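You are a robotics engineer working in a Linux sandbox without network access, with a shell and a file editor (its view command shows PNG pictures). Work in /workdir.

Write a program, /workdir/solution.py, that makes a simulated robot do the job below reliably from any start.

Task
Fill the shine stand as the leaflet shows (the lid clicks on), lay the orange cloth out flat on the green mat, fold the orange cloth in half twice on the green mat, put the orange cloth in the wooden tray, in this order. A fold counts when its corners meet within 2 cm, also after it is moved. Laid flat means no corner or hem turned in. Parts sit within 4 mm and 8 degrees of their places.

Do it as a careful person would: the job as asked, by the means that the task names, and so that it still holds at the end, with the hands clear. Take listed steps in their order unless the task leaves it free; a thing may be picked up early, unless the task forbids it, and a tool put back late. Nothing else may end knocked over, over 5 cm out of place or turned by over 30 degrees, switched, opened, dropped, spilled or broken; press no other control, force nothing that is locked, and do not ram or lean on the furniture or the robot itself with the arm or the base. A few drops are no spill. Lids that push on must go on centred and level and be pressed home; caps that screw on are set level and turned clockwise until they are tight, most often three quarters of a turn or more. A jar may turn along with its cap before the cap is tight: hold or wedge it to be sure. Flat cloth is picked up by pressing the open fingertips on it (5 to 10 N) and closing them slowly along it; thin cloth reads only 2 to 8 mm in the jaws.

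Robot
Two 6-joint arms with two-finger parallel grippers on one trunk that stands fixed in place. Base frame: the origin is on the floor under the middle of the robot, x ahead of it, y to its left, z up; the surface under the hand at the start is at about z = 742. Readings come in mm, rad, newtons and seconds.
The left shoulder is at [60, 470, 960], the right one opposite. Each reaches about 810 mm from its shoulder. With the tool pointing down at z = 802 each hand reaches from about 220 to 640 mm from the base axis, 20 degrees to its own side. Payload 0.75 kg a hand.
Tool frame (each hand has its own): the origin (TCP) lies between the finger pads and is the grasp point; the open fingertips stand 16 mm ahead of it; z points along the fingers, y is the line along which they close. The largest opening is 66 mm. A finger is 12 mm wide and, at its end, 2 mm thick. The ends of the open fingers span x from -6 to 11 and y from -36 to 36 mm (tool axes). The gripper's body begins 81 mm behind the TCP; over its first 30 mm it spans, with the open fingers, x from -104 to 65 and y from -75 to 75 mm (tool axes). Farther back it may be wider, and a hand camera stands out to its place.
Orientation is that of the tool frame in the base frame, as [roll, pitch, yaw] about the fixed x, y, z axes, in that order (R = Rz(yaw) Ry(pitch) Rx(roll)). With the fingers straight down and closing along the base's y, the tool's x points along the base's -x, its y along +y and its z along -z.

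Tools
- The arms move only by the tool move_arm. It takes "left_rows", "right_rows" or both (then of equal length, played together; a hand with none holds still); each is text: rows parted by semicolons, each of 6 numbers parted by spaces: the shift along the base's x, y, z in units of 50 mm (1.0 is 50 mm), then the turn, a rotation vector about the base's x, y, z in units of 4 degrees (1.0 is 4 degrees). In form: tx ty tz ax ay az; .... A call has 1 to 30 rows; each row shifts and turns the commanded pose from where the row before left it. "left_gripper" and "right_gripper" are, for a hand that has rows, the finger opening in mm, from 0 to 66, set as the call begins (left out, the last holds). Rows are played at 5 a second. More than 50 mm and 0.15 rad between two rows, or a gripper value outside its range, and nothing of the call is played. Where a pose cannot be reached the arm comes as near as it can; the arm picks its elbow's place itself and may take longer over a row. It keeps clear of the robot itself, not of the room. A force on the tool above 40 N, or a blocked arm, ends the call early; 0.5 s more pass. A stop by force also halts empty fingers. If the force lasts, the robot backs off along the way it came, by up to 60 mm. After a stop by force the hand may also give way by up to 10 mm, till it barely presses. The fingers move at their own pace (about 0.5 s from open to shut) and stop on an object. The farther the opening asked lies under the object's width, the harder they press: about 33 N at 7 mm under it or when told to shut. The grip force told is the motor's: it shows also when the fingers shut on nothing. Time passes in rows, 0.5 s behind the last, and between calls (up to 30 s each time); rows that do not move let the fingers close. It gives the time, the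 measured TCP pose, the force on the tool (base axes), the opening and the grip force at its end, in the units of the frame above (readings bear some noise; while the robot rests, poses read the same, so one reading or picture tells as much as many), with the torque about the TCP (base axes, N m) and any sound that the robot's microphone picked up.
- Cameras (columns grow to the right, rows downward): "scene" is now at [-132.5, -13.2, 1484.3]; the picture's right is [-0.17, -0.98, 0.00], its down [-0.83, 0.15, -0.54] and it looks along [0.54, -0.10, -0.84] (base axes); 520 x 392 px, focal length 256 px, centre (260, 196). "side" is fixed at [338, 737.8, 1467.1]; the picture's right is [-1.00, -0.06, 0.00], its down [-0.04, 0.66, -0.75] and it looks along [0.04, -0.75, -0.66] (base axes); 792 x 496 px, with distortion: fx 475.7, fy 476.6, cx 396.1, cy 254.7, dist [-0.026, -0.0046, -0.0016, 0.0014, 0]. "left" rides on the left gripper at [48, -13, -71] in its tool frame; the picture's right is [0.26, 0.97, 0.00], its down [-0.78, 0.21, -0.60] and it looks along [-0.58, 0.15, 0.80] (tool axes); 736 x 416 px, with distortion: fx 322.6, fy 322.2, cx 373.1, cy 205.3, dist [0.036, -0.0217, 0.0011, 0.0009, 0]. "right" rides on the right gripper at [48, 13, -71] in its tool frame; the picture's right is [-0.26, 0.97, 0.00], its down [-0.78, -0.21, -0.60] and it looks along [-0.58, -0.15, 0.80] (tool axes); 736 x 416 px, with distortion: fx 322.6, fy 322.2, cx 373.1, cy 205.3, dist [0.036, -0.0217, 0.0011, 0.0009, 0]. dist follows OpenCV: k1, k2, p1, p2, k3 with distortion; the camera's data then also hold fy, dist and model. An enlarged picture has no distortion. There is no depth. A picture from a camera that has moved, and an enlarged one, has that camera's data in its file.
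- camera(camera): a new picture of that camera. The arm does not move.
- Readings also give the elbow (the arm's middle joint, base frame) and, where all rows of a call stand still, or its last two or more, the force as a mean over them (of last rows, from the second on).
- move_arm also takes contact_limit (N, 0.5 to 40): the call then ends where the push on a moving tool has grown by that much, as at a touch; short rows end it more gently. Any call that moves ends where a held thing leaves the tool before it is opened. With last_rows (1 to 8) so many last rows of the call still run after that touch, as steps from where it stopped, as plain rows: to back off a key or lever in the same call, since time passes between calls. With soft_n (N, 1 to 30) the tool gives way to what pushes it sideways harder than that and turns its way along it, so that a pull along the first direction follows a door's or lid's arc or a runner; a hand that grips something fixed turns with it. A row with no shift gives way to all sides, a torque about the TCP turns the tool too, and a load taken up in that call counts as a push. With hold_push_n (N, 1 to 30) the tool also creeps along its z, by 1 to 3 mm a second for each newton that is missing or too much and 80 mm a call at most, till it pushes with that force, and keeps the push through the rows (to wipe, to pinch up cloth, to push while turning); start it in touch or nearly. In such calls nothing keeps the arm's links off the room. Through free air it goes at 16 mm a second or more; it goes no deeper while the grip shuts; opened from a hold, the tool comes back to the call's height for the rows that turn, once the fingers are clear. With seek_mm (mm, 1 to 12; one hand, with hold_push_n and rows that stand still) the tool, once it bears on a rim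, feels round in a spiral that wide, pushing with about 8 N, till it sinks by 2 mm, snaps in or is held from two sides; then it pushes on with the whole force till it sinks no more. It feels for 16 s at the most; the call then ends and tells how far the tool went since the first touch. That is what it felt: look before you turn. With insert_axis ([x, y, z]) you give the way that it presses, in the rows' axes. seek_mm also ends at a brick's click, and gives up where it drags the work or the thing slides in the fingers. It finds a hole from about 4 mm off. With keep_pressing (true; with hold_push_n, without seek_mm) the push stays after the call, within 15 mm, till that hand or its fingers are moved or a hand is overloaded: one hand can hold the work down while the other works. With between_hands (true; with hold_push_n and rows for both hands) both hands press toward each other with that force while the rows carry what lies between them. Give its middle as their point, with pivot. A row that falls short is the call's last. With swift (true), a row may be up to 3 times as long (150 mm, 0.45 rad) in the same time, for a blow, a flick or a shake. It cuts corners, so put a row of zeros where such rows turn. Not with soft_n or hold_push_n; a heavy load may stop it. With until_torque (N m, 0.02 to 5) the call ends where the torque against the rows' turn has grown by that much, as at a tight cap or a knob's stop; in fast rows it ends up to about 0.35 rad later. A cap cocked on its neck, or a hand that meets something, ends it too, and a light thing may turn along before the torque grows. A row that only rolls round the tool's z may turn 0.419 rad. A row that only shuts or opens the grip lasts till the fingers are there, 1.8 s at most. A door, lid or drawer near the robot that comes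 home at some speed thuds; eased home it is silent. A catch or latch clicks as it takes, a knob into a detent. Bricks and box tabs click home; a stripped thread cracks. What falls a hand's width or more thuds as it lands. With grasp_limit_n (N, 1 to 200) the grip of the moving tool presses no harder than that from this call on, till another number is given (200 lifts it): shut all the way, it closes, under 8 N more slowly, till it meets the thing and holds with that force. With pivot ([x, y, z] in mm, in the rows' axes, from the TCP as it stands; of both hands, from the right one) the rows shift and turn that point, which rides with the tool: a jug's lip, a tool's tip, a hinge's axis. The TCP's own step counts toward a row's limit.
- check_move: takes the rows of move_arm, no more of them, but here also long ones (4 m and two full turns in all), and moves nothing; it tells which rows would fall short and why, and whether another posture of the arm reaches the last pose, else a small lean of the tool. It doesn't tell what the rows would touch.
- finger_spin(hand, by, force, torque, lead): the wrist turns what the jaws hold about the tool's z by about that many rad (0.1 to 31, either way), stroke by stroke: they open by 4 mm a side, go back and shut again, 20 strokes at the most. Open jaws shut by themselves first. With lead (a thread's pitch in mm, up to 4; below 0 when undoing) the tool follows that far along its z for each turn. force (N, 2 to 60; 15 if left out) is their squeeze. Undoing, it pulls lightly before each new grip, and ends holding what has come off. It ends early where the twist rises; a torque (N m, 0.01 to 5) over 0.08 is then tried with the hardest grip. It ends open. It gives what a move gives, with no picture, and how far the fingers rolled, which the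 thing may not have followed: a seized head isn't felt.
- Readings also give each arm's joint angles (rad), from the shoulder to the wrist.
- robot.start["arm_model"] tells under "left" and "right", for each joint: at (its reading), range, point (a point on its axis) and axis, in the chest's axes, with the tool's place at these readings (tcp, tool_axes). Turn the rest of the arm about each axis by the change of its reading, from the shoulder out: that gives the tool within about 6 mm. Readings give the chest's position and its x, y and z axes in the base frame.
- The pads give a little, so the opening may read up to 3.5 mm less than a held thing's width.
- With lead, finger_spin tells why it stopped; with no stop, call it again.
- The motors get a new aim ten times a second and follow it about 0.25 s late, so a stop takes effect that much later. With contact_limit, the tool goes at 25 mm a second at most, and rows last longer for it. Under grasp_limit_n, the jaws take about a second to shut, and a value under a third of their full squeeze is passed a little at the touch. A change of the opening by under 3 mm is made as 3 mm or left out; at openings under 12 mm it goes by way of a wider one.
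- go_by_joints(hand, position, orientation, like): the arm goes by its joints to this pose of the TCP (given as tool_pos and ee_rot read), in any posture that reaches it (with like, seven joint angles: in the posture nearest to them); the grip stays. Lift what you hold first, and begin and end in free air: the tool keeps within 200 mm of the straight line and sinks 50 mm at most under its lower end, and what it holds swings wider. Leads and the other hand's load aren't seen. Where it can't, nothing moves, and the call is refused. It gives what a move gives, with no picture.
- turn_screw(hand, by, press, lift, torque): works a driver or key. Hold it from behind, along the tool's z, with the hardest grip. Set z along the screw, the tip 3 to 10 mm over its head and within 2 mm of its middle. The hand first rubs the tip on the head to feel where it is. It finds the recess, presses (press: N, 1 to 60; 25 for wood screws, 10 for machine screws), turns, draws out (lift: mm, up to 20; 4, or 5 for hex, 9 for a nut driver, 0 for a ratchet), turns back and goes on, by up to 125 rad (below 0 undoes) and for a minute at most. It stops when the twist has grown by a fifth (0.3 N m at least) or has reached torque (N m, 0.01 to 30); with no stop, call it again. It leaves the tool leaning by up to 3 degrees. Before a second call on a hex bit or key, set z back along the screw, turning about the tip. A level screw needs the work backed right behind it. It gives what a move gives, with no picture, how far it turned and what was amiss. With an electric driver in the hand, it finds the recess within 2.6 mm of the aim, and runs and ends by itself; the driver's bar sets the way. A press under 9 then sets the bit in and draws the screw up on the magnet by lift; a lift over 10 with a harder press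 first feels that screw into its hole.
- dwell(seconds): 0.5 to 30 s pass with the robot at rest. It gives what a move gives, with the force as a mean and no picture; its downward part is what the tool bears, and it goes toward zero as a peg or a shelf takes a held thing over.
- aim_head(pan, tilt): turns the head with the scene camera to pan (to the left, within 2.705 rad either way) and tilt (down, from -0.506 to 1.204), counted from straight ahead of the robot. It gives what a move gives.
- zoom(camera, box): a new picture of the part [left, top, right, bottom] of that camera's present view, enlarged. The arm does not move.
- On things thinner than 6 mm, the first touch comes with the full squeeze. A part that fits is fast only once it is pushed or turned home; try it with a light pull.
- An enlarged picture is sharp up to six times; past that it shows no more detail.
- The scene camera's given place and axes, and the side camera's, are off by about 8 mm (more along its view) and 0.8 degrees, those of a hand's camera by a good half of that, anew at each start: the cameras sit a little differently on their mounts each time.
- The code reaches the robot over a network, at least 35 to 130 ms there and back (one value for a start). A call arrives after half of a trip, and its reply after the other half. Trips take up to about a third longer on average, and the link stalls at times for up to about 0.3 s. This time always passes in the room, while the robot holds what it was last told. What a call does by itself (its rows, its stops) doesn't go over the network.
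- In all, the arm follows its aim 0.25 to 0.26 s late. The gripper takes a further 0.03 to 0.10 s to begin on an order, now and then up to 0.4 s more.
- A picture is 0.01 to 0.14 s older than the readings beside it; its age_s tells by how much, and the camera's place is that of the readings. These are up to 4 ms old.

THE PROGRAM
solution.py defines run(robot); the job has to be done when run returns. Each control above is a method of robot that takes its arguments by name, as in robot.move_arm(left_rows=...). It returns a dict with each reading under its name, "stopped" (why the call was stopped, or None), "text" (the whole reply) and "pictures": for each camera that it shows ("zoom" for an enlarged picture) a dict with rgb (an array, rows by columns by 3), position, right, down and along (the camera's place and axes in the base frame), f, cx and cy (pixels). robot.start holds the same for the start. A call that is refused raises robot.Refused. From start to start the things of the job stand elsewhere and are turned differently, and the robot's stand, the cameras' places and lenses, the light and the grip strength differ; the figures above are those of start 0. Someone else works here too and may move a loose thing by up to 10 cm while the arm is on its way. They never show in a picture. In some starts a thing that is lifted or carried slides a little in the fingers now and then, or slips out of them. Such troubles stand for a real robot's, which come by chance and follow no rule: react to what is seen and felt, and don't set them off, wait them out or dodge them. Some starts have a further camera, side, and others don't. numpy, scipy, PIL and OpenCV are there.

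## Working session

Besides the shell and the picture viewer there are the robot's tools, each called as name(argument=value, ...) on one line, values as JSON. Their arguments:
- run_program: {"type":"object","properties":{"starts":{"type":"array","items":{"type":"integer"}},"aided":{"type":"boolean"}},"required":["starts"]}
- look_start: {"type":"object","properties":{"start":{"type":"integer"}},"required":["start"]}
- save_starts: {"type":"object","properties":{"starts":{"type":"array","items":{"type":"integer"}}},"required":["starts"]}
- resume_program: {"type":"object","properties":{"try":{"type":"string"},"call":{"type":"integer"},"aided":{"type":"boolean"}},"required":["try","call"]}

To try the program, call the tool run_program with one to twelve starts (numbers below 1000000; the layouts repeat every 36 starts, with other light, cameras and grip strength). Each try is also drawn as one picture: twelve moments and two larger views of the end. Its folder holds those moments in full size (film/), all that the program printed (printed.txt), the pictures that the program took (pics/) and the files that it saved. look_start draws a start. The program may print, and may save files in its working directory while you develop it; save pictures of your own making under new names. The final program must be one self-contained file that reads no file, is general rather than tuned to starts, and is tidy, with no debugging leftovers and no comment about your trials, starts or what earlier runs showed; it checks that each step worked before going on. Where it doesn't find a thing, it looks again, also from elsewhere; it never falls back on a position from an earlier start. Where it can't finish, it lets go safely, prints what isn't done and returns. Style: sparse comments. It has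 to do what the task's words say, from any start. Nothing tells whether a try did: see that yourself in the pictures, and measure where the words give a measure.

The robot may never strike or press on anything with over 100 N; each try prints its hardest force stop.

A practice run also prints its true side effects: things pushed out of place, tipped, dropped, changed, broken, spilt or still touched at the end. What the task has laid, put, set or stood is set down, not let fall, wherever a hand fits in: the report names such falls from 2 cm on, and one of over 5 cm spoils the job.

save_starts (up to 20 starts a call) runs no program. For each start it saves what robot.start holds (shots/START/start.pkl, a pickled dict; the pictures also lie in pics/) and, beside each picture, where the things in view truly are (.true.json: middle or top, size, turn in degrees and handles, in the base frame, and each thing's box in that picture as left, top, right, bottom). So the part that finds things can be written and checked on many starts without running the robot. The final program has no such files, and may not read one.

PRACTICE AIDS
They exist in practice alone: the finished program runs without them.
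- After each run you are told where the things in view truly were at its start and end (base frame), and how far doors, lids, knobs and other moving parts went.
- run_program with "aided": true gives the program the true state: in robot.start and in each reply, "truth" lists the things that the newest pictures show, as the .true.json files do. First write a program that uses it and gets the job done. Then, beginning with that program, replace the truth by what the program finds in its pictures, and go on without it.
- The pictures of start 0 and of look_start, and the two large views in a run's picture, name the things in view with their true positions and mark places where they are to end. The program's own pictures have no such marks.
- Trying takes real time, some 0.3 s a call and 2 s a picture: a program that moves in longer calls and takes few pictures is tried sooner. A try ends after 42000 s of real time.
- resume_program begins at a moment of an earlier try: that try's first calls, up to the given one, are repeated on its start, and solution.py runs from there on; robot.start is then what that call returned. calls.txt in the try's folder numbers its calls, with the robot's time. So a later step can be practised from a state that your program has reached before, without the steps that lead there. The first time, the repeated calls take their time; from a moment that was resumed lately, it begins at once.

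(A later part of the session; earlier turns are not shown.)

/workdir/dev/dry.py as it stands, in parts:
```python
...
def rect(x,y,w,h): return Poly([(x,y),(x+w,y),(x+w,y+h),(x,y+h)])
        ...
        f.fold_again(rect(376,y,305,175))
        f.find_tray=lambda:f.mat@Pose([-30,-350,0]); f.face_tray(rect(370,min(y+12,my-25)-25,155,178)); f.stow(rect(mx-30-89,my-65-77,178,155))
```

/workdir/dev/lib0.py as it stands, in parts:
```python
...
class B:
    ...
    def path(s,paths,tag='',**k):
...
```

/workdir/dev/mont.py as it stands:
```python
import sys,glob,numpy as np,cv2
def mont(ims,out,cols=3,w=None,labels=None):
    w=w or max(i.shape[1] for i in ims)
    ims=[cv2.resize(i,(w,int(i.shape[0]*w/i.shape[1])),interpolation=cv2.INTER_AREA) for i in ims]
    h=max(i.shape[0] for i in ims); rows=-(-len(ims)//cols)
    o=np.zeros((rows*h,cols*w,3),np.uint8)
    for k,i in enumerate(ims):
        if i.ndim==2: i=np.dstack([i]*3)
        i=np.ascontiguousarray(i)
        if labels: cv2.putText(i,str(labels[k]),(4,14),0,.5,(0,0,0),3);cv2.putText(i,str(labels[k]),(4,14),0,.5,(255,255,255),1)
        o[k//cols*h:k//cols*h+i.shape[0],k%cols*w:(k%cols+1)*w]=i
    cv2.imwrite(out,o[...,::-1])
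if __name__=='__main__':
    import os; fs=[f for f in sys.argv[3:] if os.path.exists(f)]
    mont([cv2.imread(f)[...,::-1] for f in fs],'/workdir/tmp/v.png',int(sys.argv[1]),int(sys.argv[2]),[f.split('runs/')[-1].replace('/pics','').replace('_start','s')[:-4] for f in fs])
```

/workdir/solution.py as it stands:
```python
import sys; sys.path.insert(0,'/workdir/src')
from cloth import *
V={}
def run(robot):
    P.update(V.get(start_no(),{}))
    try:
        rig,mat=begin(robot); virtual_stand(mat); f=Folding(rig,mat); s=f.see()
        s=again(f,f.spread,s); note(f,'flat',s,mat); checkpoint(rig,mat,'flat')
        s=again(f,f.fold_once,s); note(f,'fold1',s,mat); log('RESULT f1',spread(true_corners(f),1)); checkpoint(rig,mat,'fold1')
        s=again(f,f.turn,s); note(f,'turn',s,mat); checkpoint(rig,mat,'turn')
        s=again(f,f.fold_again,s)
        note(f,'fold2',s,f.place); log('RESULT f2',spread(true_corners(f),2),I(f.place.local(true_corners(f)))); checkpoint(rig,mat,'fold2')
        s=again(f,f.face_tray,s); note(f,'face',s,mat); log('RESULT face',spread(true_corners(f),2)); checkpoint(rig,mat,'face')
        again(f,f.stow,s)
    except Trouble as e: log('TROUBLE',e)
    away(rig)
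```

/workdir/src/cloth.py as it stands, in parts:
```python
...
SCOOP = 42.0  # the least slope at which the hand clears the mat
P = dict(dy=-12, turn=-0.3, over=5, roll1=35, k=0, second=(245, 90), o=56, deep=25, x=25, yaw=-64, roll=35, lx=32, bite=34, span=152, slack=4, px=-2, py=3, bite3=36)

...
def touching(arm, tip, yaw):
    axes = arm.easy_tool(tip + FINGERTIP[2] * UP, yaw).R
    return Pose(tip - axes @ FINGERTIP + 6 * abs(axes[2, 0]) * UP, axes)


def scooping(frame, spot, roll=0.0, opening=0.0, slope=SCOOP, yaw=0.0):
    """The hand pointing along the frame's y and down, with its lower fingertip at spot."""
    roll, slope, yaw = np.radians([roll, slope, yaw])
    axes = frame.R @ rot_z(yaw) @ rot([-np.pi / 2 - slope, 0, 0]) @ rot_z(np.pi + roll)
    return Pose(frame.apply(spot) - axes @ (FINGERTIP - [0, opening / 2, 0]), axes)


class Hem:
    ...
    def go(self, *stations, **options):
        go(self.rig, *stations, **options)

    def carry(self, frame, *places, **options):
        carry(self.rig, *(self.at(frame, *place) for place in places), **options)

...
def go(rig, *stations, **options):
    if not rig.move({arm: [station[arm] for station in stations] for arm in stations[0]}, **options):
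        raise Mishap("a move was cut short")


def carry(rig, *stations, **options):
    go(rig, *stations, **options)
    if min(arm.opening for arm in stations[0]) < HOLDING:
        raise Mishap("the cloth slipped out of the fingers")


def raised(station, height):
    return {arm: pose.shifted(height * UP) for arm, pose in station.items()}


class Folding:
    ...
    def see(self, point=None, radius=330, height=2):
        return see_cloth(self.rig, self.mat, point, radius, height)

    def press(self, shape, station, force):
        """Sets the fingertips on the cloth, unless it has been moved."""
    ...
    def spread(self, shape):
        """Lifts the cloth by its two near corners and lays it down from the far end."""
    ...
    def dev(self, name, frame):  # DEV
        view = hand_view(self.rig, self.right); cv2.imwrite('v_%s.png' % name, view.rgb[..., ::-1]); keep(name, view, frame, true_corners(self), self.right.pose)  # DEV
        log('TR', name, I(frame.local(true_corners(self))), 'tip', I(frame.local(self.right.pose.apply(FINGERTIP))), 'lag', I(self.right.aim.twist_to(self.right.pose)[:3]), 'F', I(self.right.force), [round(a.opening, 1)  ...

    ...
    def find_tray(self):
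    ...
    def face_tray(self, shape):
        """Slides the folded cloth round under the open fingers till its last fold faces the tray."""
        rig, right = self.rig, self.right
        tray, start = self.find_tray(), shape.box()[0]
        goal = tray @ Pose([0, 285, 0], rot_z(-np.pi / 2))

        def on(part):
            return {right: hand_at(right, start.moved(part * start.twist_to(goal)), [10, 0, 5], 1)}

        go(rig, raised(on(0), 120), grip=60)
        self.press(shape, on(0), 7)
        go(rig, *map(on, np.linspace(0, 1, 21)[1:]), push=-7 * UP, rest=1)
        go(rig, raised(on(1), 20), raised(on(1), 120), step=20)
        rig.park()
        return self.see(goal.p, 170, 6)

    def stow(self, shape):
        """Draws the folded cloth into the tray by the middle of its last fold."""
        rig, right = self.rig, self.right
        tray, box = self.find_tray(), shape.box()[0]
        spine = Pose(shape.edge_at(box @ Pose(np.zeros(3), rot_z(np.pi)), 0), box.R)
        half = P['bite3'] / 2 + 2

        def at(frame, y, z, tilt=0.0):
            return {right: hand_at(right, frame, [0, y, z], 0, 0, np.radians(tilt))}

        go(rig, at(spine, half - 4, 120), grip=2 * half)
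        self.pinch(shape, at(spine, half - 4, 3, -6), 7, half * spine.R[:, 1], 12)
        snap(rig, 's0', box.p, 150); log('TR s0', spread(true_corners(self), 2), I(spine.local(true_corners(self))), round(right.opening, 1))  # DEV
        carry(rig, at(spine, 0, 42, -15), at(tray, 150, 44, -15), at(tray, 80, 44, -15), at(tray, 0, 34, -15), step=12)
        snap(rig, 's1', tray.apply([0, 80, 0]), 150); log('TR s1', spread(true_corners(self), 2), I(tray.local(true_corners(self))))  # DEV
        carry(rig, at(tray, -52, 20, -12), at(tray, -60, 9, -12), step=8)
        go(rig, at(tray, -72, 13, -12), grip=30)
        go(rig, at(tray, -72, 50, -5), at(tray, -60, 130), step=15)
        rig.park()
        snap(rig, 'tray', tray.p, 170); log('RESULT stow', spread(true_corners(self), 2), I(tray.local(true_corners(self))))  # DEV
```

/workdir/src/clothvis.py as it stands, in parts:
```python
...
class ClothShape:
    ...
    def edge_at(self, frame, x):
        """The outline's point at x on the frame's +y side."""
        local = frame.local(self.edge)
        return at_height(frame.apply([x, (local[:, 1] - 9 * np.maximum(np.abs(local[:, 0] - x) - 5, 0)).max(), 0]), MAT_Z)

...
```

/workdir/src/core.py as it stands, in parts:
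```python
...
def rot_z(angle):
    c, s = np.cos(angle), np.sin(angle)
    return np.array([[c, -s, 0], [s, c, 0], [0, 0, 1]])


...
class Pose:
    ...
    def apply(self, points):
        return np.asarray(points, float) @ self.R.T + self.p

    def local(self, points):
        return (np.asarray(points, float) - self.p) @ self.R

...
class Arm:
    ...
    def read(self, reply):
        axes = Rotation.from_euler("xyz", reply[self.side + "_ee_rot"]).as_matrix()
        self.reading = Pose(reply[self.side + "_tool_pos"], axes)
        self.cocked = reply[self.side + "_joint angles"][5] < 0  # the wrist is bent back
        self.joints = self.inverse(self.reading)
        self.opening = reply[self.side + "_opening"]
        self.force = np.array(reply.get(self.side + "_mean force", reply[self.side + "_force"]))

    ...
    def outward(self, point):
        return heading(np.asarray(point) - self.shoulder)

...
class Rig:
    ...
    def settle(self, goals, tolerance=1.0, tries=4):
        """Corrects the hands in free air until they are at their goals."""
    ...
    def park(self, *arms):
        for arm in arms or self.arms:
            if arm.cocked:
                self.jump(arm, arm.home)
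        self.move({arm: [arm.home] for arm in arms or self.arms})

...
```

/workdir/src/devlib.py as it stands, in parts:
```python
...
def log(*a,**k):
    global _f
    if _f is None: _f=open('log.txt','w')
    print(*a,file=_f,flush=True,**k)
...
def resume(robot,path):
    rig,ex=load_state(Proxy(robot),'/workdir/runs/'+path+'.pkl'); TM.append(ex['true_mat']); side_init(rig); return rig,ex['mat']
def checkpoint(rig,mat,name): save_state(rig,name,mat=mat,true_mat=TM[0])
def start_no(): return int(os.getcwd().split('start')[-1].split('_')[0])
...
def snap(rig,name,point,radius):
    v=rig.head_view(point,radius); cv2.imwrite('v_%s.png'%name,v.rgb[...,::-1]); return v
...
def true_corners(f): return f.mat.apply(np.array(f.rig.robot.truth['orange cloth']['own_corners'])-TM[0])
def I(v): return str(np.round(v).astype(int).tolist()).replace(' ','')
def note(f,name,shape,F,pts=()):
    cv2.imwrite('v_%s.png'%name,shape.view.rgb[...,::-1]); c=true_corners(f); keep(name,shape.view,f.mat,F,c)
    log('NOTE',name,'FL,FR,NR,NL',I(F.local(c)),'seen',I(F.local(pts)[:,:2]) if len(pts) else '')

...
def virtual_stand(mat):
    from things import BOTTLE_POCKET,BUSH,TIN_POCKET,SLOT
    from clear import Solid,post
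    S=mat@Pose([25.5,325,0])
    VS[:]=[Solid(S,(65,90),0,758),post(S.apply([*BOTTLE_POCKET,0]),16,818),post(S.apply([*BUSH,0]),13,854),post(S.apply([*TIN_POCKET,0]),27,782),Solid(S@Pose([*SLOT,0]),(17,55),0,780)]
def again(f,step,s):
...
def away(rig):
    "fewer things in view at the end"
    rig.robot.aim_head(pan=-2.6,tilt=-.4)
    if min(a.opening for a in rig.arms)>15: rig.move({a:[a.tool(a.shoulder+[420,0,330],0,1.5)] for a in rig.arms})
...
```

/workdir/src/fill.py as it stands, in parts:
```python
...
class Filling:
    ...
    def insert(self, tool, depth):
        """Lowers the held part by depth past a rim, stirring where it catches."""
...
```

View /workdir/tmp/v.png

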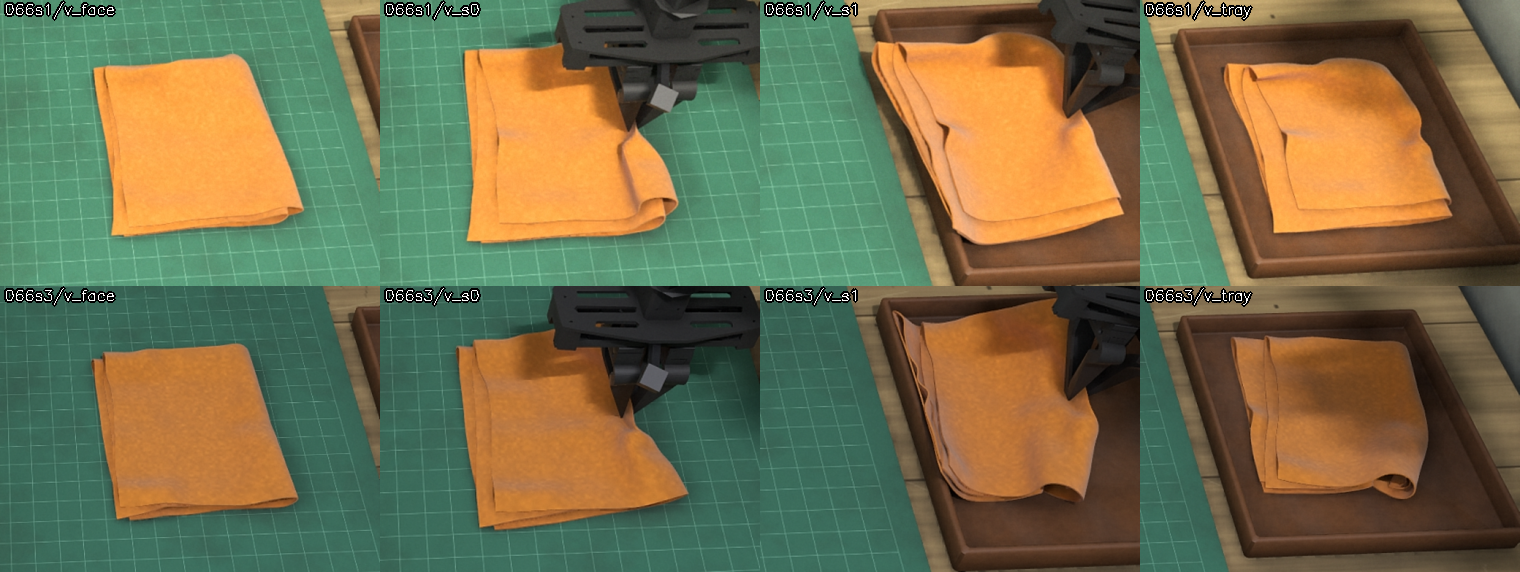

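```bash
cd /workdir && python3 - <<'E'
s=open('src/cloth.py').read()
a=s.index("    def stow(self, shape):")
s=s[:a]+'''    def stow(self, shape):
        """Pins the folded cloth, slips a finger under its last fold, and draws it into the tray by that."""
        rig, left, right = self.rig, self.left, self.right
        tray, box = self.find_tray(), shape.box()[0]
        spine = Pose(shape.edge_at(box @ Pose(np.zeros(3), rot_z(np.pi)), 0), box.R)

        def at(frame, y, z, slope, opening=0.0):
            return {right: scooping(frame, [0, y, z], 0, opening, slope)}

        pin = {left: touching(left, spine.apply([0, P['pin'], 6]), left.outward(spine.p) + P['pinyaw'])}
        go(rig, {**raised(pin, 110), **at(spine, -30, 110, 50, P['jaw'])}, grip={left: 0, right: P['jaw']})
        self.press(shape, pin, 8)
        go(rig, at(spine, -10, 12, P['slope'], P['jaw']))
        rig.settle(at(spine, -10, 9, P['slope'], P['jaw']), 1.5, 2)
        go(rig, at(spine, -8, 1, P['slope'], P['jaw']), rows=2, push=-3 * UP)
        self.dev('s0', spine)  # DEV
        go(rig, at(spine, P['under'], 1, P['slope'], P['jaw']), step=4, push=-3 * UP)
        self.dev('s1', spine); snap(rig, 'h1', spine.p, 110)  # DEV
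        carry(rig, at(spine, P['under'], 3, P['slope'], P['jaw'] / 2), rows=2, grip=0, grasp_limit_n=200, free=False)
        self.dev('s2', spine)  # DEV
        go(rig, raised(pin, 20), raised(pin, 120), step=20)
        rig.park(left)
        carry(rig, at(spine, 10, 30, 45), at(tray, 160, 50, 55), at(tray, 80, 50, 60), at(tray, 0, 36, 68), step=12)
        snap(rig, 'h2', tray.apply([0, 80, 0]), 150); log('TR tow', spread(true_corners(self), 2), I(tray.local(true_corners(self))))  # DEV
        carry(rig, at(tray, -42, 20, 70), at(tray, -50, 9, 70), step=8)
        go(rig, at(tray, -62, 9, 70, 22), grip=22)
        go(rig, at(tray, -74, 32, 75, 22), at(tray, -60, 130, 90), step=15)
        rig.park()
        snap(rig, 'tray', tray.p, 170); log('RESULT stow', spread(true_corners(self), 2), I(tray.local(true_corners(self))))  # DEV
'''
s=s.replace("goal = tray @ Pose([0, 285, 0], rot_z(-np.pi / 2))","goal = Pose([min(tray.p[0], 460), min(-45, self.mat.p[1] + 120), MAT_Z], tray.R @ rot_z(-np.pi / 2))")
s=s.replace("bite3=36)","pin=52, pinyaw=1.2, jaw=26, slope=40, under=22)")
open('src/cloth.py','w').write(s)
s=open('dev/dry.py').read()
s=s.replace("f.stow(rect(mx-30-89,my-65-77,178,155))","f.stow(rect(min(mx-30,460)-89,min(-45,my+120)-77,178,155))")
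open('dev/dry.py','w').write(s)
E
python3 dev/dry.py "my=[-100,-200]"
```

```text
MAT 445 -100
line  300  gap 4
line  302  gap 7
line  304  gap 8
MAT 445 -200
line  88  stand 15
line  89  stand 15
line  94  stand 17
line  193  stand 4
line  207  stand 4
line  208  stand 4
line  209  stand 4
line  210  stand 4
line  213  stand 1
line  215  stand 14
line  300  gap 7
MAT 545 -100
line  300  gap 5
MAT 545 -200
```

```bash
cd /workdir && sed -i "s/pin=52/pin=58/" src/cloth.py && cat > dev/res_stow.py <<'E'
import sys; sys.path.insert(0,'/workdir/src')
from cloth import *
def run(robot):
    try:
        rig,mat=resume(robot,'066_start%d/fold2'%start_no()); virtual_stand(mat); f=Folding(rig,mat); s=f.see(None,330,6)
        s=again(f,f.face_tray,s); note(f,'face',s,mat); log('RESULT face',spread(true_corners(f),2)); checkpoint(rig,mat,'face')
        again(f,f.stow,s)
    except Trouble as e: log('TROUBLE',e)
    away(rig)
E
cp dev/res_stow.py solution.py
```

```text
(no output)
```

resume_program(try="066_start1", call=91, aided=true)

```text
start 1: the program ran to its end; ended at 210 s after 43 calls; force stops 0; side effects: none; picture: runs/067_start1/film.png
truly, at the start (base frame, mm): small wax tin middle [241.0, 160.0, 754.0], turned 138.0 degrees; white lotion bottle middle [260.0, 334.0, 775.0], turned 57.0 degrees; red shine brush middle [347.0, 161.0, 756.0], turned 128.0 degrees; dauber middle [355.0, 330.0, 797.0], turned -90.0 degrees; blue tin lid middle [252.0, 263.0, 745.0], turned 96.0 degrees; orange cloth middle [457.0, -59.0, 753.0], its own corners [[545.0, 43.0, 744.0], [607.0, -102.0, 743.0], [417.0, -199.0, 743.0], [280.0, 29.0, 743.0]], 52% lying open; green mat top [445.0, -100.0, 742.0], turned -90.0 degrees; wooden tray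 top [415.0, -450.0, 745.0], turned -90.0 degrees; cork filler middle [410.0, 450.0, 762.0], turned 0.0 degrees; steel shank middle [305.0, 450.0, 762.0], turned 0.0 degrees; dark heel lift middle [410.0, 541.0, 763.0], turned -90.0 degrees; steel toe plate middle [516.0, 538.0, 761.0], turned -90.0 degrees; pale heel lift middle [305.0, 541.0, 763.0], turned -90.0 degrees; pale heel lift middle [410.0, 636.0, 763.0], turned -90.0 degrees; ribbed top piece middle [515.0, 636.0, 763.0], turned -90.0 degrees; dark heel lift middle [305.0, 636.0, 763.0], turned -90.0 degrees
truly, at the end (base frame, mm): small wax tin middle [241.0, 160.0, 754.0], turned 138.0 degrees; white lotion bottle middle [260.0, 334.0, 775.0], turned 57.0 degrees; red shine brush middle [347.0, 161.0, 756.0], turned 128.0 degrees; dauber middle [355.0, 330.0, 797.0], turned -90.0 degrees; blue tin lid middle [252.0, 263.0, 745.0], turned 96.0 degrees; orange cloth middle [407.0, -432.0, 750.0], its own corners [[326.0, -344.0, 747.0], [326.0, -354.0, 746.0], [333.0, -359.0, 746.0], [327.0, -366.0, 750.0]], 27% lying open; green mat top [445.0, -100.0, 742.0], turned -90.0 degrees; wooden tray top [415.0, -450.0, 745.0], turned -90.0 degrees; steel shank middle [305.0, 450.0, 762.0], turned 0.0 degrees; pale heel lift middle [305.0, 541.0, 763.0], turned -90.0 degrees; cork filler middle [410.0, 450.0, 762.0], turned 0.0 degrees; dark heel lift middle [410.0, 541.0, 763.0], turned -90.0 degrees; wooden tray middle [415.0, -450.0, 753.0], turned -90.0 degrees; dark heel lift middle [305.0, 636.0, 763.0], turned -90.0 degrees; pale heel lift middle [410.0, 636.0, 763.0], turned -90.0 degrees; steel toe plate middle [516.0, 538.0, 761.0], turned -90.0 degrees
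```

```bash
cd /workdir && grep -hE "TR |NOTE|RESULT|TROUBLE|STOP|TEXT|state" runs/067*/log.txt; python3 dev/mont.py 4 380 runs/067*/v_{face,s0,s1,s2,h1,h2,tray}.png
```

```text
NOTE face FL,FR,NR,NL [[-117,131,2],[-119,121,2],[-112,115,1],[-112,116,6]] seen 
RESULT face xy 17 3d 17
state face at call 15
TR s0 [[-89,160,2],[-92,150,2],[-85,143,1],[-85,144,6]] tip [-1,-1,11] lag [-1,-1,0] F [-8,-8,10] [0.0, 25.2]
TEXT close 27 gap 0 body 157 stand 115
TR s1 [[-89,160,2],[-92,150,2],[-85,143,1],[-85,144,6]] tip [12,15,12] lag [13,-15,1] F [-5,-12,9] [0.0, 25.6]
TEXT close 30 gap 1 body 157 stand 115
TR s2 [[-89,160,2],[-92,150,2],[-85,143,1],[-84,145,6]] tip [4,25,9] lag [4,-1,1] F [1,0,1] [0.0, 2.9]
TEXT close 32 gap 1 body 157 stand 124
TR tow xy 16 3d 19 [[-89,126,44],[-90,118,36],[-84,114,31],[-86,110,34]]
RESULT stow xy 22 3d 22 [[-89,106,5],[-89,96,4],[-82,91,4],[-88,84,8]]
```

View /workdir/tmp/v.png

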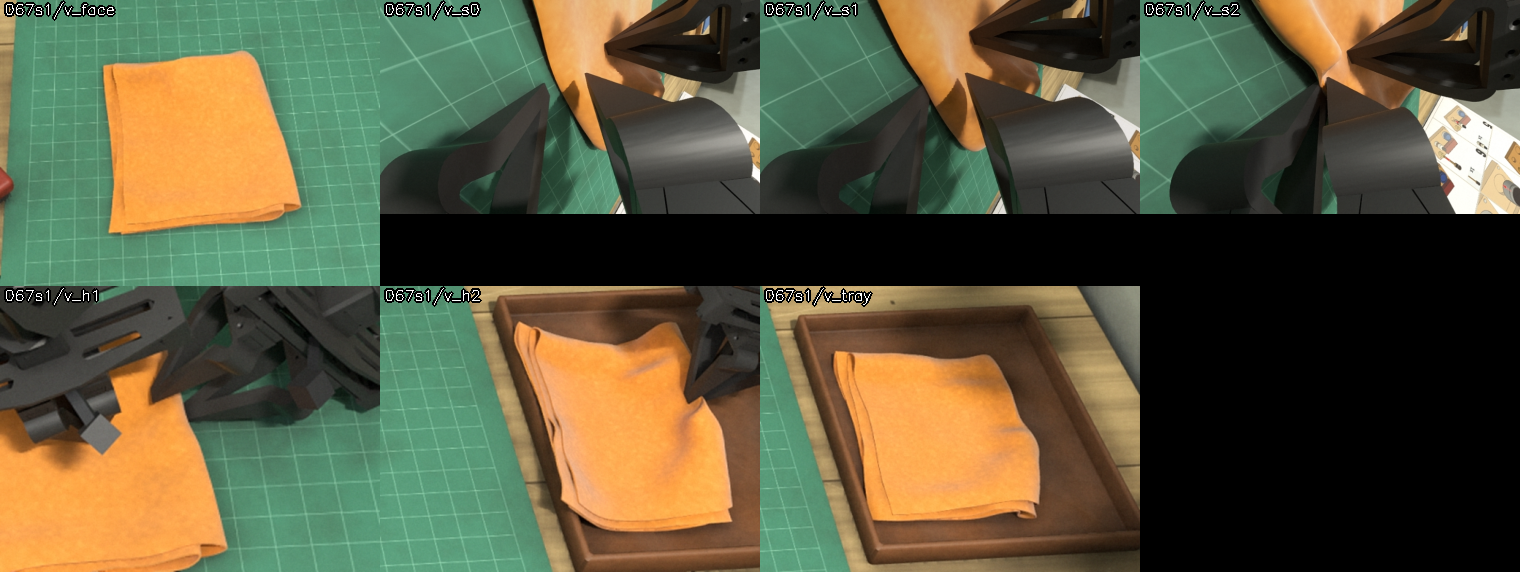

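```bash
cd /workdir && python3 - <<'E'
s=open('src/cloth.py').read()
s=s.replace("""go(rig, at(spine, -8, 1, P['slope'], P['jaw']), rows=2, push=-3 * UP)""","""go(rig, at(spine, -7, P['z0'], P['slope'], P['jaw']), rows=2, free=False)""")
s=s.replace("""go(rig, at(spine, P['under'], 1, P['slope'], P['jaw']), step=4, push=-3 * UP)""","""go(rig, at(spine, 5, P['z0'] + 0.5, P['slope'], P['jaw']), at(spine, P['under'], P['z1'], P['slope'], P['jaw']), step=4, free=False)""")
s=s.replace("carry(rig, at(spine, P['under'], 3, P['slope']","carry(rig, at(spine, P['under'], P['z1'] + 1, P['slope']")
s=s.replace("under=22)","under=22, z0=1.5, z1=3.5)").replace("slope=40, under","slope=38, under")
s=s.replace("snap(rig, 'h1', spine.p, 110)","snap(rig, 'h1', spine.p, 90)").replace("self.dev('s2', spine)  # DEV","self.dev('s2', spine); snap(rig, 'h3', spine.p, 90)  # DEV")
open('src/cloth.py','w').write(s)
E
python3 dev/dry.py "mx=[445],my=[-100]"
```

```text
MAT 445 -100
```

resume_program(try="066_start1", call=91, aided=true)

```text
start 1: the program ran to its end; ended at 209 s after 43 calls; force stops 0; side effects: none; picture: runs/068_start1/film.png
truly, at the start (base frame, mm): small wax tin middle [241.0, 160.0, 754.0], turned 138.0 degrees; white lotion bottle middle [260.0, 334.0, 775.0], turned 57.0 degrees; red shine brush middle [347.0, 161.0, 756.0], turned 128.0 degrees; dauber middle [355.0, 330.0, 797.0], turned -90.0 degrees; blue tin lid middle [252.0, 263.0, 745.0], turned 96.0 degrees; orange cloth middle [457.0, -59.0, 753.0], its own corners [[545.0, 43.0, 744.0], [607.0, -102.0, 743.0], [417.0, -199.0, 743.0], [280.0, 29.0, 743.0]], 52% lying open; green mat top [445.0, -100.0, 742.0], turned -90.0 degrees; wooden tray top [415.0, -450.0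, 745.0], turned -90.0 degrees; cork filler middle [410.0, 450.0, 762.0], turned 0.0 degrees; steel shank middle [305.0, 450.0, 762.0], turned 0.0 degrees; dark heel lift middle [410.0, 541.0, 763.0], turned -90.0 degrees; steel toe plate middle [516.0, 538.0, 761.0], turned -90.0 degrees; pale heel lift middle [305.0, 541.0, 763.0], turned -90.0 degrees; pale heel lift middle [410.0, 636.0, 763.0], turned -90.0 degrees; ribbed top piece middle [515.0, 636.0, 763.0], turned -90.0 degrees; dark heel lift middle [305.0, 636.0, 763.0], turned -90.0 degrees
truly, at the end (base frame, mm): small wax tin middle [241.0, 160.0, 754.0], turned 138.0 degrees; white lotion bottle middle [260.0, 334.0, 775.0], turned 57.0 degrees; red shine brush middle [347.0, 161.0, 756.0], turned 128.0 degrees; dauber middle [355.0, 330.0, 797.0], turned -90.0 degrees; blue tin lid middle [252.0, 263.0, 745.0], turned 96.0 degrees; orange cloth middle [416.0, -442.0, 750.0], its own corners [[335.0, -354.0, 747.0], [333.0, -365.0, 746.0], [340.0, -372.0, 746.0], [338.0, -373.0, 750.0]], 26% lying open; green mat top [445.0, -100.0, 742.0], turned -90.0 degrees; wooden tray top [415.0, -450.0, 745.0], turned -90.0 degrees; steel shank middle [305.0, 450.0, 762.0], turned 0.0 degrees; pale heel lift middle [305.0, 541.0, 763.0], turned -90.0 degrees; cork filler middle [410.0, 450.0, 762.0], turned 0.0 degrees; dark heel lift middle [410.0, 541.0, 763.0], turned -90.0 degrees; wooden tray middle [415.0, -450.0, 753.0], turned -90.0 degrees; dark heel lift middle [305.0, 636.0, 763.0], turned -90.0 degrees; pale heel lift middle [410.0, 636.0, 763.0], turned -90.0 degrees; steel toe plate middle [516.0, 538.0, 761.0], turned -90.0 degrees
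```

```bash
cd /workdir && grep -hE "TR |NOTE|RESULT|TROUBLE|STOP|TEXT|state" runs/068*/log.txt; python3 dev/mont.py 3 500 runs/068*/v_{s0,s1,s2,h1,h3,tray}.png
```

```text
NOTE face FL,FR,NR,NL [[-119,133,2],[-120,122,2],[-113,116,1],[-113,118,6]] seen 
RESULT face xy 18 3d 18
state face at call 15
TR s0 [[-90,160,2],[-92,149,2],[-85,142,1],[-85,144,6]] tip [2,1,12] lag [2,0,1] F [-4,-6,6] [0.0, 25.6]
TEXT close 26 gap 1 body 159 stand 114
TR s1 [[-90,160,2],[-92,149,2],[-85,142,1],[-85,145,6]] tip [1,30,13] lag [1,0,-1] F [-4,-3,2] [0.0, 25.9]
TEXT close 29 gap 2 body 159 stand 114
TR s2 [[-90,160,2],[-92,149,2],[-85,142,1],[-85,145,6]] tip [1,27,9] lag [1,1,0] F [0,1,2] [0.0, 6.5]
TEXT close 32 gap 2 body 159 stand 122
TR tow xy 14 3d 23 [[-80,119,38],[-81,111,28],[-74,106,20],[-75,106,28]]
RESULT stow xy 19 3d 19 [[-80,96,5],[-82,85,4],[-75,78,4],[-77,77,8]]
```

View /workdir/tmp/v.png

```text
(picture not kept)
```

```bash
cd /workdir
for r in 054 065 066; do for d in runs/${r}_*; do echo -n "$d "; grep -hE "RESULT f1" $d/log.txt | tr '\n' ' '; grep -hE "NOTE lay1" $d/log.txt | cut -c22-; done; done; for s in 1 2 3 4 5 8 12 15; do echo s$s; grep -hE "NOTE (turn|up|apex)|TR (t3|held)" runs/066_start$s/log.txt | sed 's/FL,FR,NR,NL//; s/seen//'; done
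```

```text
runs/054_start1 RESULT f1 xy 16 3d 16 [[9, -12, 2], [9, -11, 2]]  [[-58,161,1],[-55,-132,3],[182,-144,147],[183,143,147]] seen [[-59,161],[-55,-132]]
runs/054_start12 RESULT f1 xy 13 3d 13 [[11, -5, 2], [2, -6, 2]]  [[-72,155,-1],[-61,-137,-1],[183,-139,149],[178,150,142]] seen [[-73,155],[-62,-134]]
runs/054_start15 RESULT f1 xy 11 3d 11 [[8, -6, 2], [1, -10, 1]]  [[-55,167,1],[-60,-123,1],[181,-139,150],[185,148,148]] seen [[-55,168],[-59,-123]]
runs/054_start2 RESULT f1 xy 12 3d 12 [[5, -9, 2], [7, -9, 3]]  [[-56,158,1],[-53,-134,1],[183,-145,152],[183,145,150]] seen [[-57,159],[-54,-133]]
runs/054_start4 RESULT f1 xy 15 3d 15 [[-5, -13, 0], [-3, -12, 0]]  [[-49,147,1],[-41,-144,1],[182,-144,148],[183,144,146]] seen [[-50,147],[-42,-144]]
runs/054_start5 RESULT f1 xy 15 3d 15 [[12, -8, 2], [3, -8, 1]]  [[-64,164,-1],[-67,-127,-1],[183,-141,148],[183,146,142]] seen [[-64,163],[-68,-125]]
runs/054_start7 RESULT f1 xy 17 3d 21 [[-5, -13, 1], [13, -10, 12]]  [[-58,147,1],[-42,-144,1],[181,-141,144],[182,145,146]] seen [[-58,147],[-42,-144]]
runs/054_start8 RESULT f1 xy 11 3d 11 [[10, -4, 2], [4, -7, 1]]  [[-56,165,1],[-57,-126,3],[182,-139,149],[182,149,144]] seen [[-56,165],[-55,-126]]
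runs/065_start1 RESULT f1 xy 10 3d 11 [[2, -10, 2], [1, -10, 1]]  [[-55,161,1],[-48,-133,1],[181,-143,146],[182,147,145]] seen [[-55,161],[-48,-133]]
runs/065_start12 RESULT f1 xy 10 3d 10 [[5, -8, 2], [7, -3, 3]]  [[-54,145,-1],[-34,-149,1],[181,-137,135],[182,151,144]] seen [[-55,144],[-34,-148]]
runs/065_start15 RESULT f1 xy 12 3d 12 [[2, -9, 2], [0, -11, 1]]  [[-61,163,1],[-62,-127,1],[182,-142,149],[186,144,148]] seen [[-60,164],[-61,-127]]
runs/065_start2 RESULT f1 xy 15 3d 15 [[4, -14, 2], [-8, -4, 0]]  [[-63,145,1],[-45,-146,1],[181,-142,148],[184,143,147]] seen [[-64,146],[-46,-145]]
runs/065_start3 RESULT f1 xy 14 3d 14 [[3, -10, 2], [3, -13, 2]]  [[-48,171,1],[-61,-119,1],[182,-144,152],[184,147,149]] seen [[-48,171],[-61,-119]]
runs/065_start4 RESULT f1 xy 11 3d 11 [[4, -9, 2], [-2, -10, 0]]  [[-56,164,1],[-58,-126,1],[184,-142,146],[184,145,147]] seen [[-57,165],[-59,-126]]
runs/065_start5 RESULT f1 xy 14 3d 14 [[3, -8, 2], [8, -11, 0]]  [[-59,127,-1],[-22,-161,1],[182,-145,144],[184,146,144]] seen [[-60,127],[-22,-161]]
runs/065_start8 RESULT f1 xy 10 3d 10 [[4, -4, 2], [-2, -10, 0]]  [[-56,166,1],[-57,-124,1],[184,-140,149],[182,151,142]] seen [[-56,167],[-56,-123]]
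runs/066_start1 RESULT f1 xy 12 3d 12 [[2, -8, 2], [1, -12, 1]]  [[-56,161,1],[-55,-131,1],[182,-143,148],[183,146,146]] seen [[-57,161],[-55,-131]]
runs/066_start12 RESULT f1 xy 8 3d 8 [[5, -5, 2], [0, -5, 2]]  [[-55,169,-1],[-62,-124,-1],[182,-139,148],[181,152,148]] seen [[-55,168],[-63,-121]]
runs/066_start15 RESULT f1 xy 11 3d 11 [[3, -10, 2], [1, -10, 1]]  [[-60,168,1],[-61,-123,1],[179,-142,144],[186,145,150]] seen [[-59,169],[-60,-123]]
runs/066_start2 RESULT f1 xy 12 3d 12 [[1, -12, 2], [-9, -3, 3]]  [[-54,149,1],[-44,-142,1],[184,-144,149],[184,143,149]] seen [[-55,150],[-45,-141]]
runs/066_start3 RESULT f1 xy 12 3d 12 [[3, -9, 2], [-3, -11, 0]]  [[-56,165,1],[-61,-125,1],[182,-141,149],[184,144,146]] seen [[-56,165],[-60,-124]]
runs/066_start4 RESULT f1 xy 15 3d 15 [[-3, -14, 0], [0, -14, 1]]  [[-56,164,1],[-57,-129,1],[183,-144,146],[183,145,145]] seen [[-57,164],[-58,-129]]
runs/066_start5 RESULT f1 xy 15 3d 16 [[-13, -6, 3], [-11, -4, 0]]  [[-27,184,-1],[-52,-106,-1],[182,-137,146],[175,148,160]] seen [[-27,183],[-52,-105]]
runs/066_start8 RESULT f1 xy 19 3d 19 [[9, -8, 2], [4, -18, -1]]  [[-52,169,1],[-45,-114,11],[183,-140,148],[188,147,145]] seen [[-52,168],[-45,-125]]
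s1
NOTE turn  [[-77,-23,1],[214,-45,1],[226,-44,1],[-68,-20,3]]  
NOTE up  [[0,0,1],[294,1,1],[305,3,1],[7,10,3]]  
TR t3 [[1,12,14],[294,2,1],[305,3,1],[6,25,14]] tip [27,43,28] lag [2,-1,1] F [-4,-1,3] [2.2, 55.8]
TR held [23,18] [[22,-4,16],[14,0,9]] 2.5
NOTE apex  [[105,-11,145],[2,0,3],[9,7,1],[112,-5,146]]  
s2
NOTE turn  [[-123,-20,1],[171,-30,1],[175,-41,1],[-111,-19,3]]  
NOTE up  [[0,1,1],[293,30,1],[299,21,1],[9,5,3]]  
TR t3 [[7,2,21],[293,30,1],[299,21,1],[8,13,16]] tip [27,42,27] lag [2,-1,-1] F [-4,-2,2] [4.5, 55.4]
TR held [23,29] [[19,-5,28],[14,-2,21]] 2.5
NOTE apex  [[104,-18,148],[0,13,2],[15,2,12],[110,-12,148]]  
s3
NOTE turn  [[-130,-22,1],[162,-33,1],[174,-35,1],[-122,-17,3]]  
NOTE up  [[-1,0,1],[292,17,1],[304,16,1],[5,9,3]]  
TR t3 [[1,5,15],[292,17,1],[304,16,1],[4,20,15]] tip [25,43,27] lag [0,0,0] F [-4,-2,2] [2.4, 56.4]
TR held [25,25] [[21,-6,23],[16,-1,15]] 2.7
NOTE apex  [[105,-6,146],[2,11,4],[7,1,7],[111,2,148]]  
s4
NOTE turn  [[-130,-23,1],[165,-44,1],[179,-44,2],[-116,-26,1]]  
NOTE up  [[-1,0,1],[296,23,1],[309,25,2],[11,8,3]]  
TR t3 [[3,7,20],[295,23,1],[309,25,2],[11,22,20]] tip [26,43,28] lag [1,0,1] F [-2,-1,3] [2.0, 56.3]
TR held [26,22] [[22,-5,19],[11,1,12]] 2.4
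NOTE apex  [[112,-26,142],[-1,2,5],[5,0,3],[125,-19,143]]  
s5
NOTE turn  [[-187,12,1],[107,-8,1],[112,-23,1],[-180,-5,3]]  
NOTE up  [[-10,6,1],[286,21,1],[293,5,1],[-3,0,2]]  
TR t3 [[-12,20,5],[285,21,1],[292,5,1],[-5,11,17]] tip [27,43,28] lag [2,0,0] F [-4,-1,2] [2.4, 55.4]
TR held [39,8] [[36,-4,6],[27,-3,21]] 2.6
NOTE apex  [[95,-3,129],[-1,32,3],[10,4,10],[104,-19,137]]  
s8
NOTE turn  [[-135,23,1],[149,-5,10],[169,-2,8],[-125,32,3]]  
NOTE up  [[-1,0,1],[284,20,11],[303,26,8],[5,14,3]]  
TR t3 [[50,-7,26],[285,20,11],[304,26,8],[19,13,40]] tip [26,42,28] lag [0,-1,0] F [-3,-1,2] [2.2, 56.0]
TR held [8,-8] [[-20,-8,38],[0,0,26]] 2.1
NOTE apex  [[172,-31,151],[12,27,1],[34,-4,9],[149,-20,156]]  
s12
NOTE turn  [[-172,22,1],[122,18,1],[128,17,3],[-167,29,3]]  
NOTE up  [[-1,0,1],[296,-10,1],[301,-11,3],[4,8,3]]  
NOTE up  [[0,0,1],[297,-3,1],[302,-4,3],[3,8,3]]  
TR t3 [[3,6,18],[296,-3,1],[301,-4,3],[5,20,13]] tip [27,43,27] lag [2,0,0] F [-4,-1,3] [2.2, 55.5]
TR held [21,25] [[19,-3,25],[14,0,16]] 2.4
NOTE apex  [[123,-11,148],[-2,6,1],[16,1,3],[127,-3,148]]  
s15
NOTE turn  [[-118,4,1],[175,-6,1],[184,-4,1],[-109,7,3]]  
NOTE up  [[0,0,1],[295,13,1],[304,15,1],[6,10,3]]  
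TR t3 [[0,8,13],[294,13,1],[303,15,1],[6,24,12]] tip [26,43,27] lag [1,0,0] F [-3,-2,2] [2.1, 55.6]
TR held [26,21] [[22,-7,19],[14,0,10]] 2.3
NOTE apex  [[94,-23,143],[-4,3,3],[4,2,1],[103,-14,146]]  
```

```bash
cd /workdir && for s in 1 2 3 4 12 15; do grep -hE "TR hang" runs/066_start$s/log.txt; done; python3 dev/mont.py 4 380 runs/066_start{1,3,4,12}/v_hang.png runs/066_start{1,3,4,12}/v_apex.png runs/066_start{1,3,4,12}/v_fold2.png
```

```text
TR hang [[-108,-15,321],[-72,-9,52],[-73,12,46],[-99,-8,321]]
TR hang [[-106,-24,324],[-72,3,55],[-79,-4,52],[-101,-17,324]]
TR hang [[-110,-19,320],[-76,-5,57],[-80,-10,53],[-104,-12,322]]
TR hang [[-109,-18,319],[-84,-3,51],[-82,5,41],[-96,-11,320]]
TR hang [[-102,-23,326],[-86,-15,47],[-82,-12,47],[-97,-15,326]]
TR hang [[-111,-17,319],[-90,-5,55],[-86,7,52],[-102,-9,322]]
```

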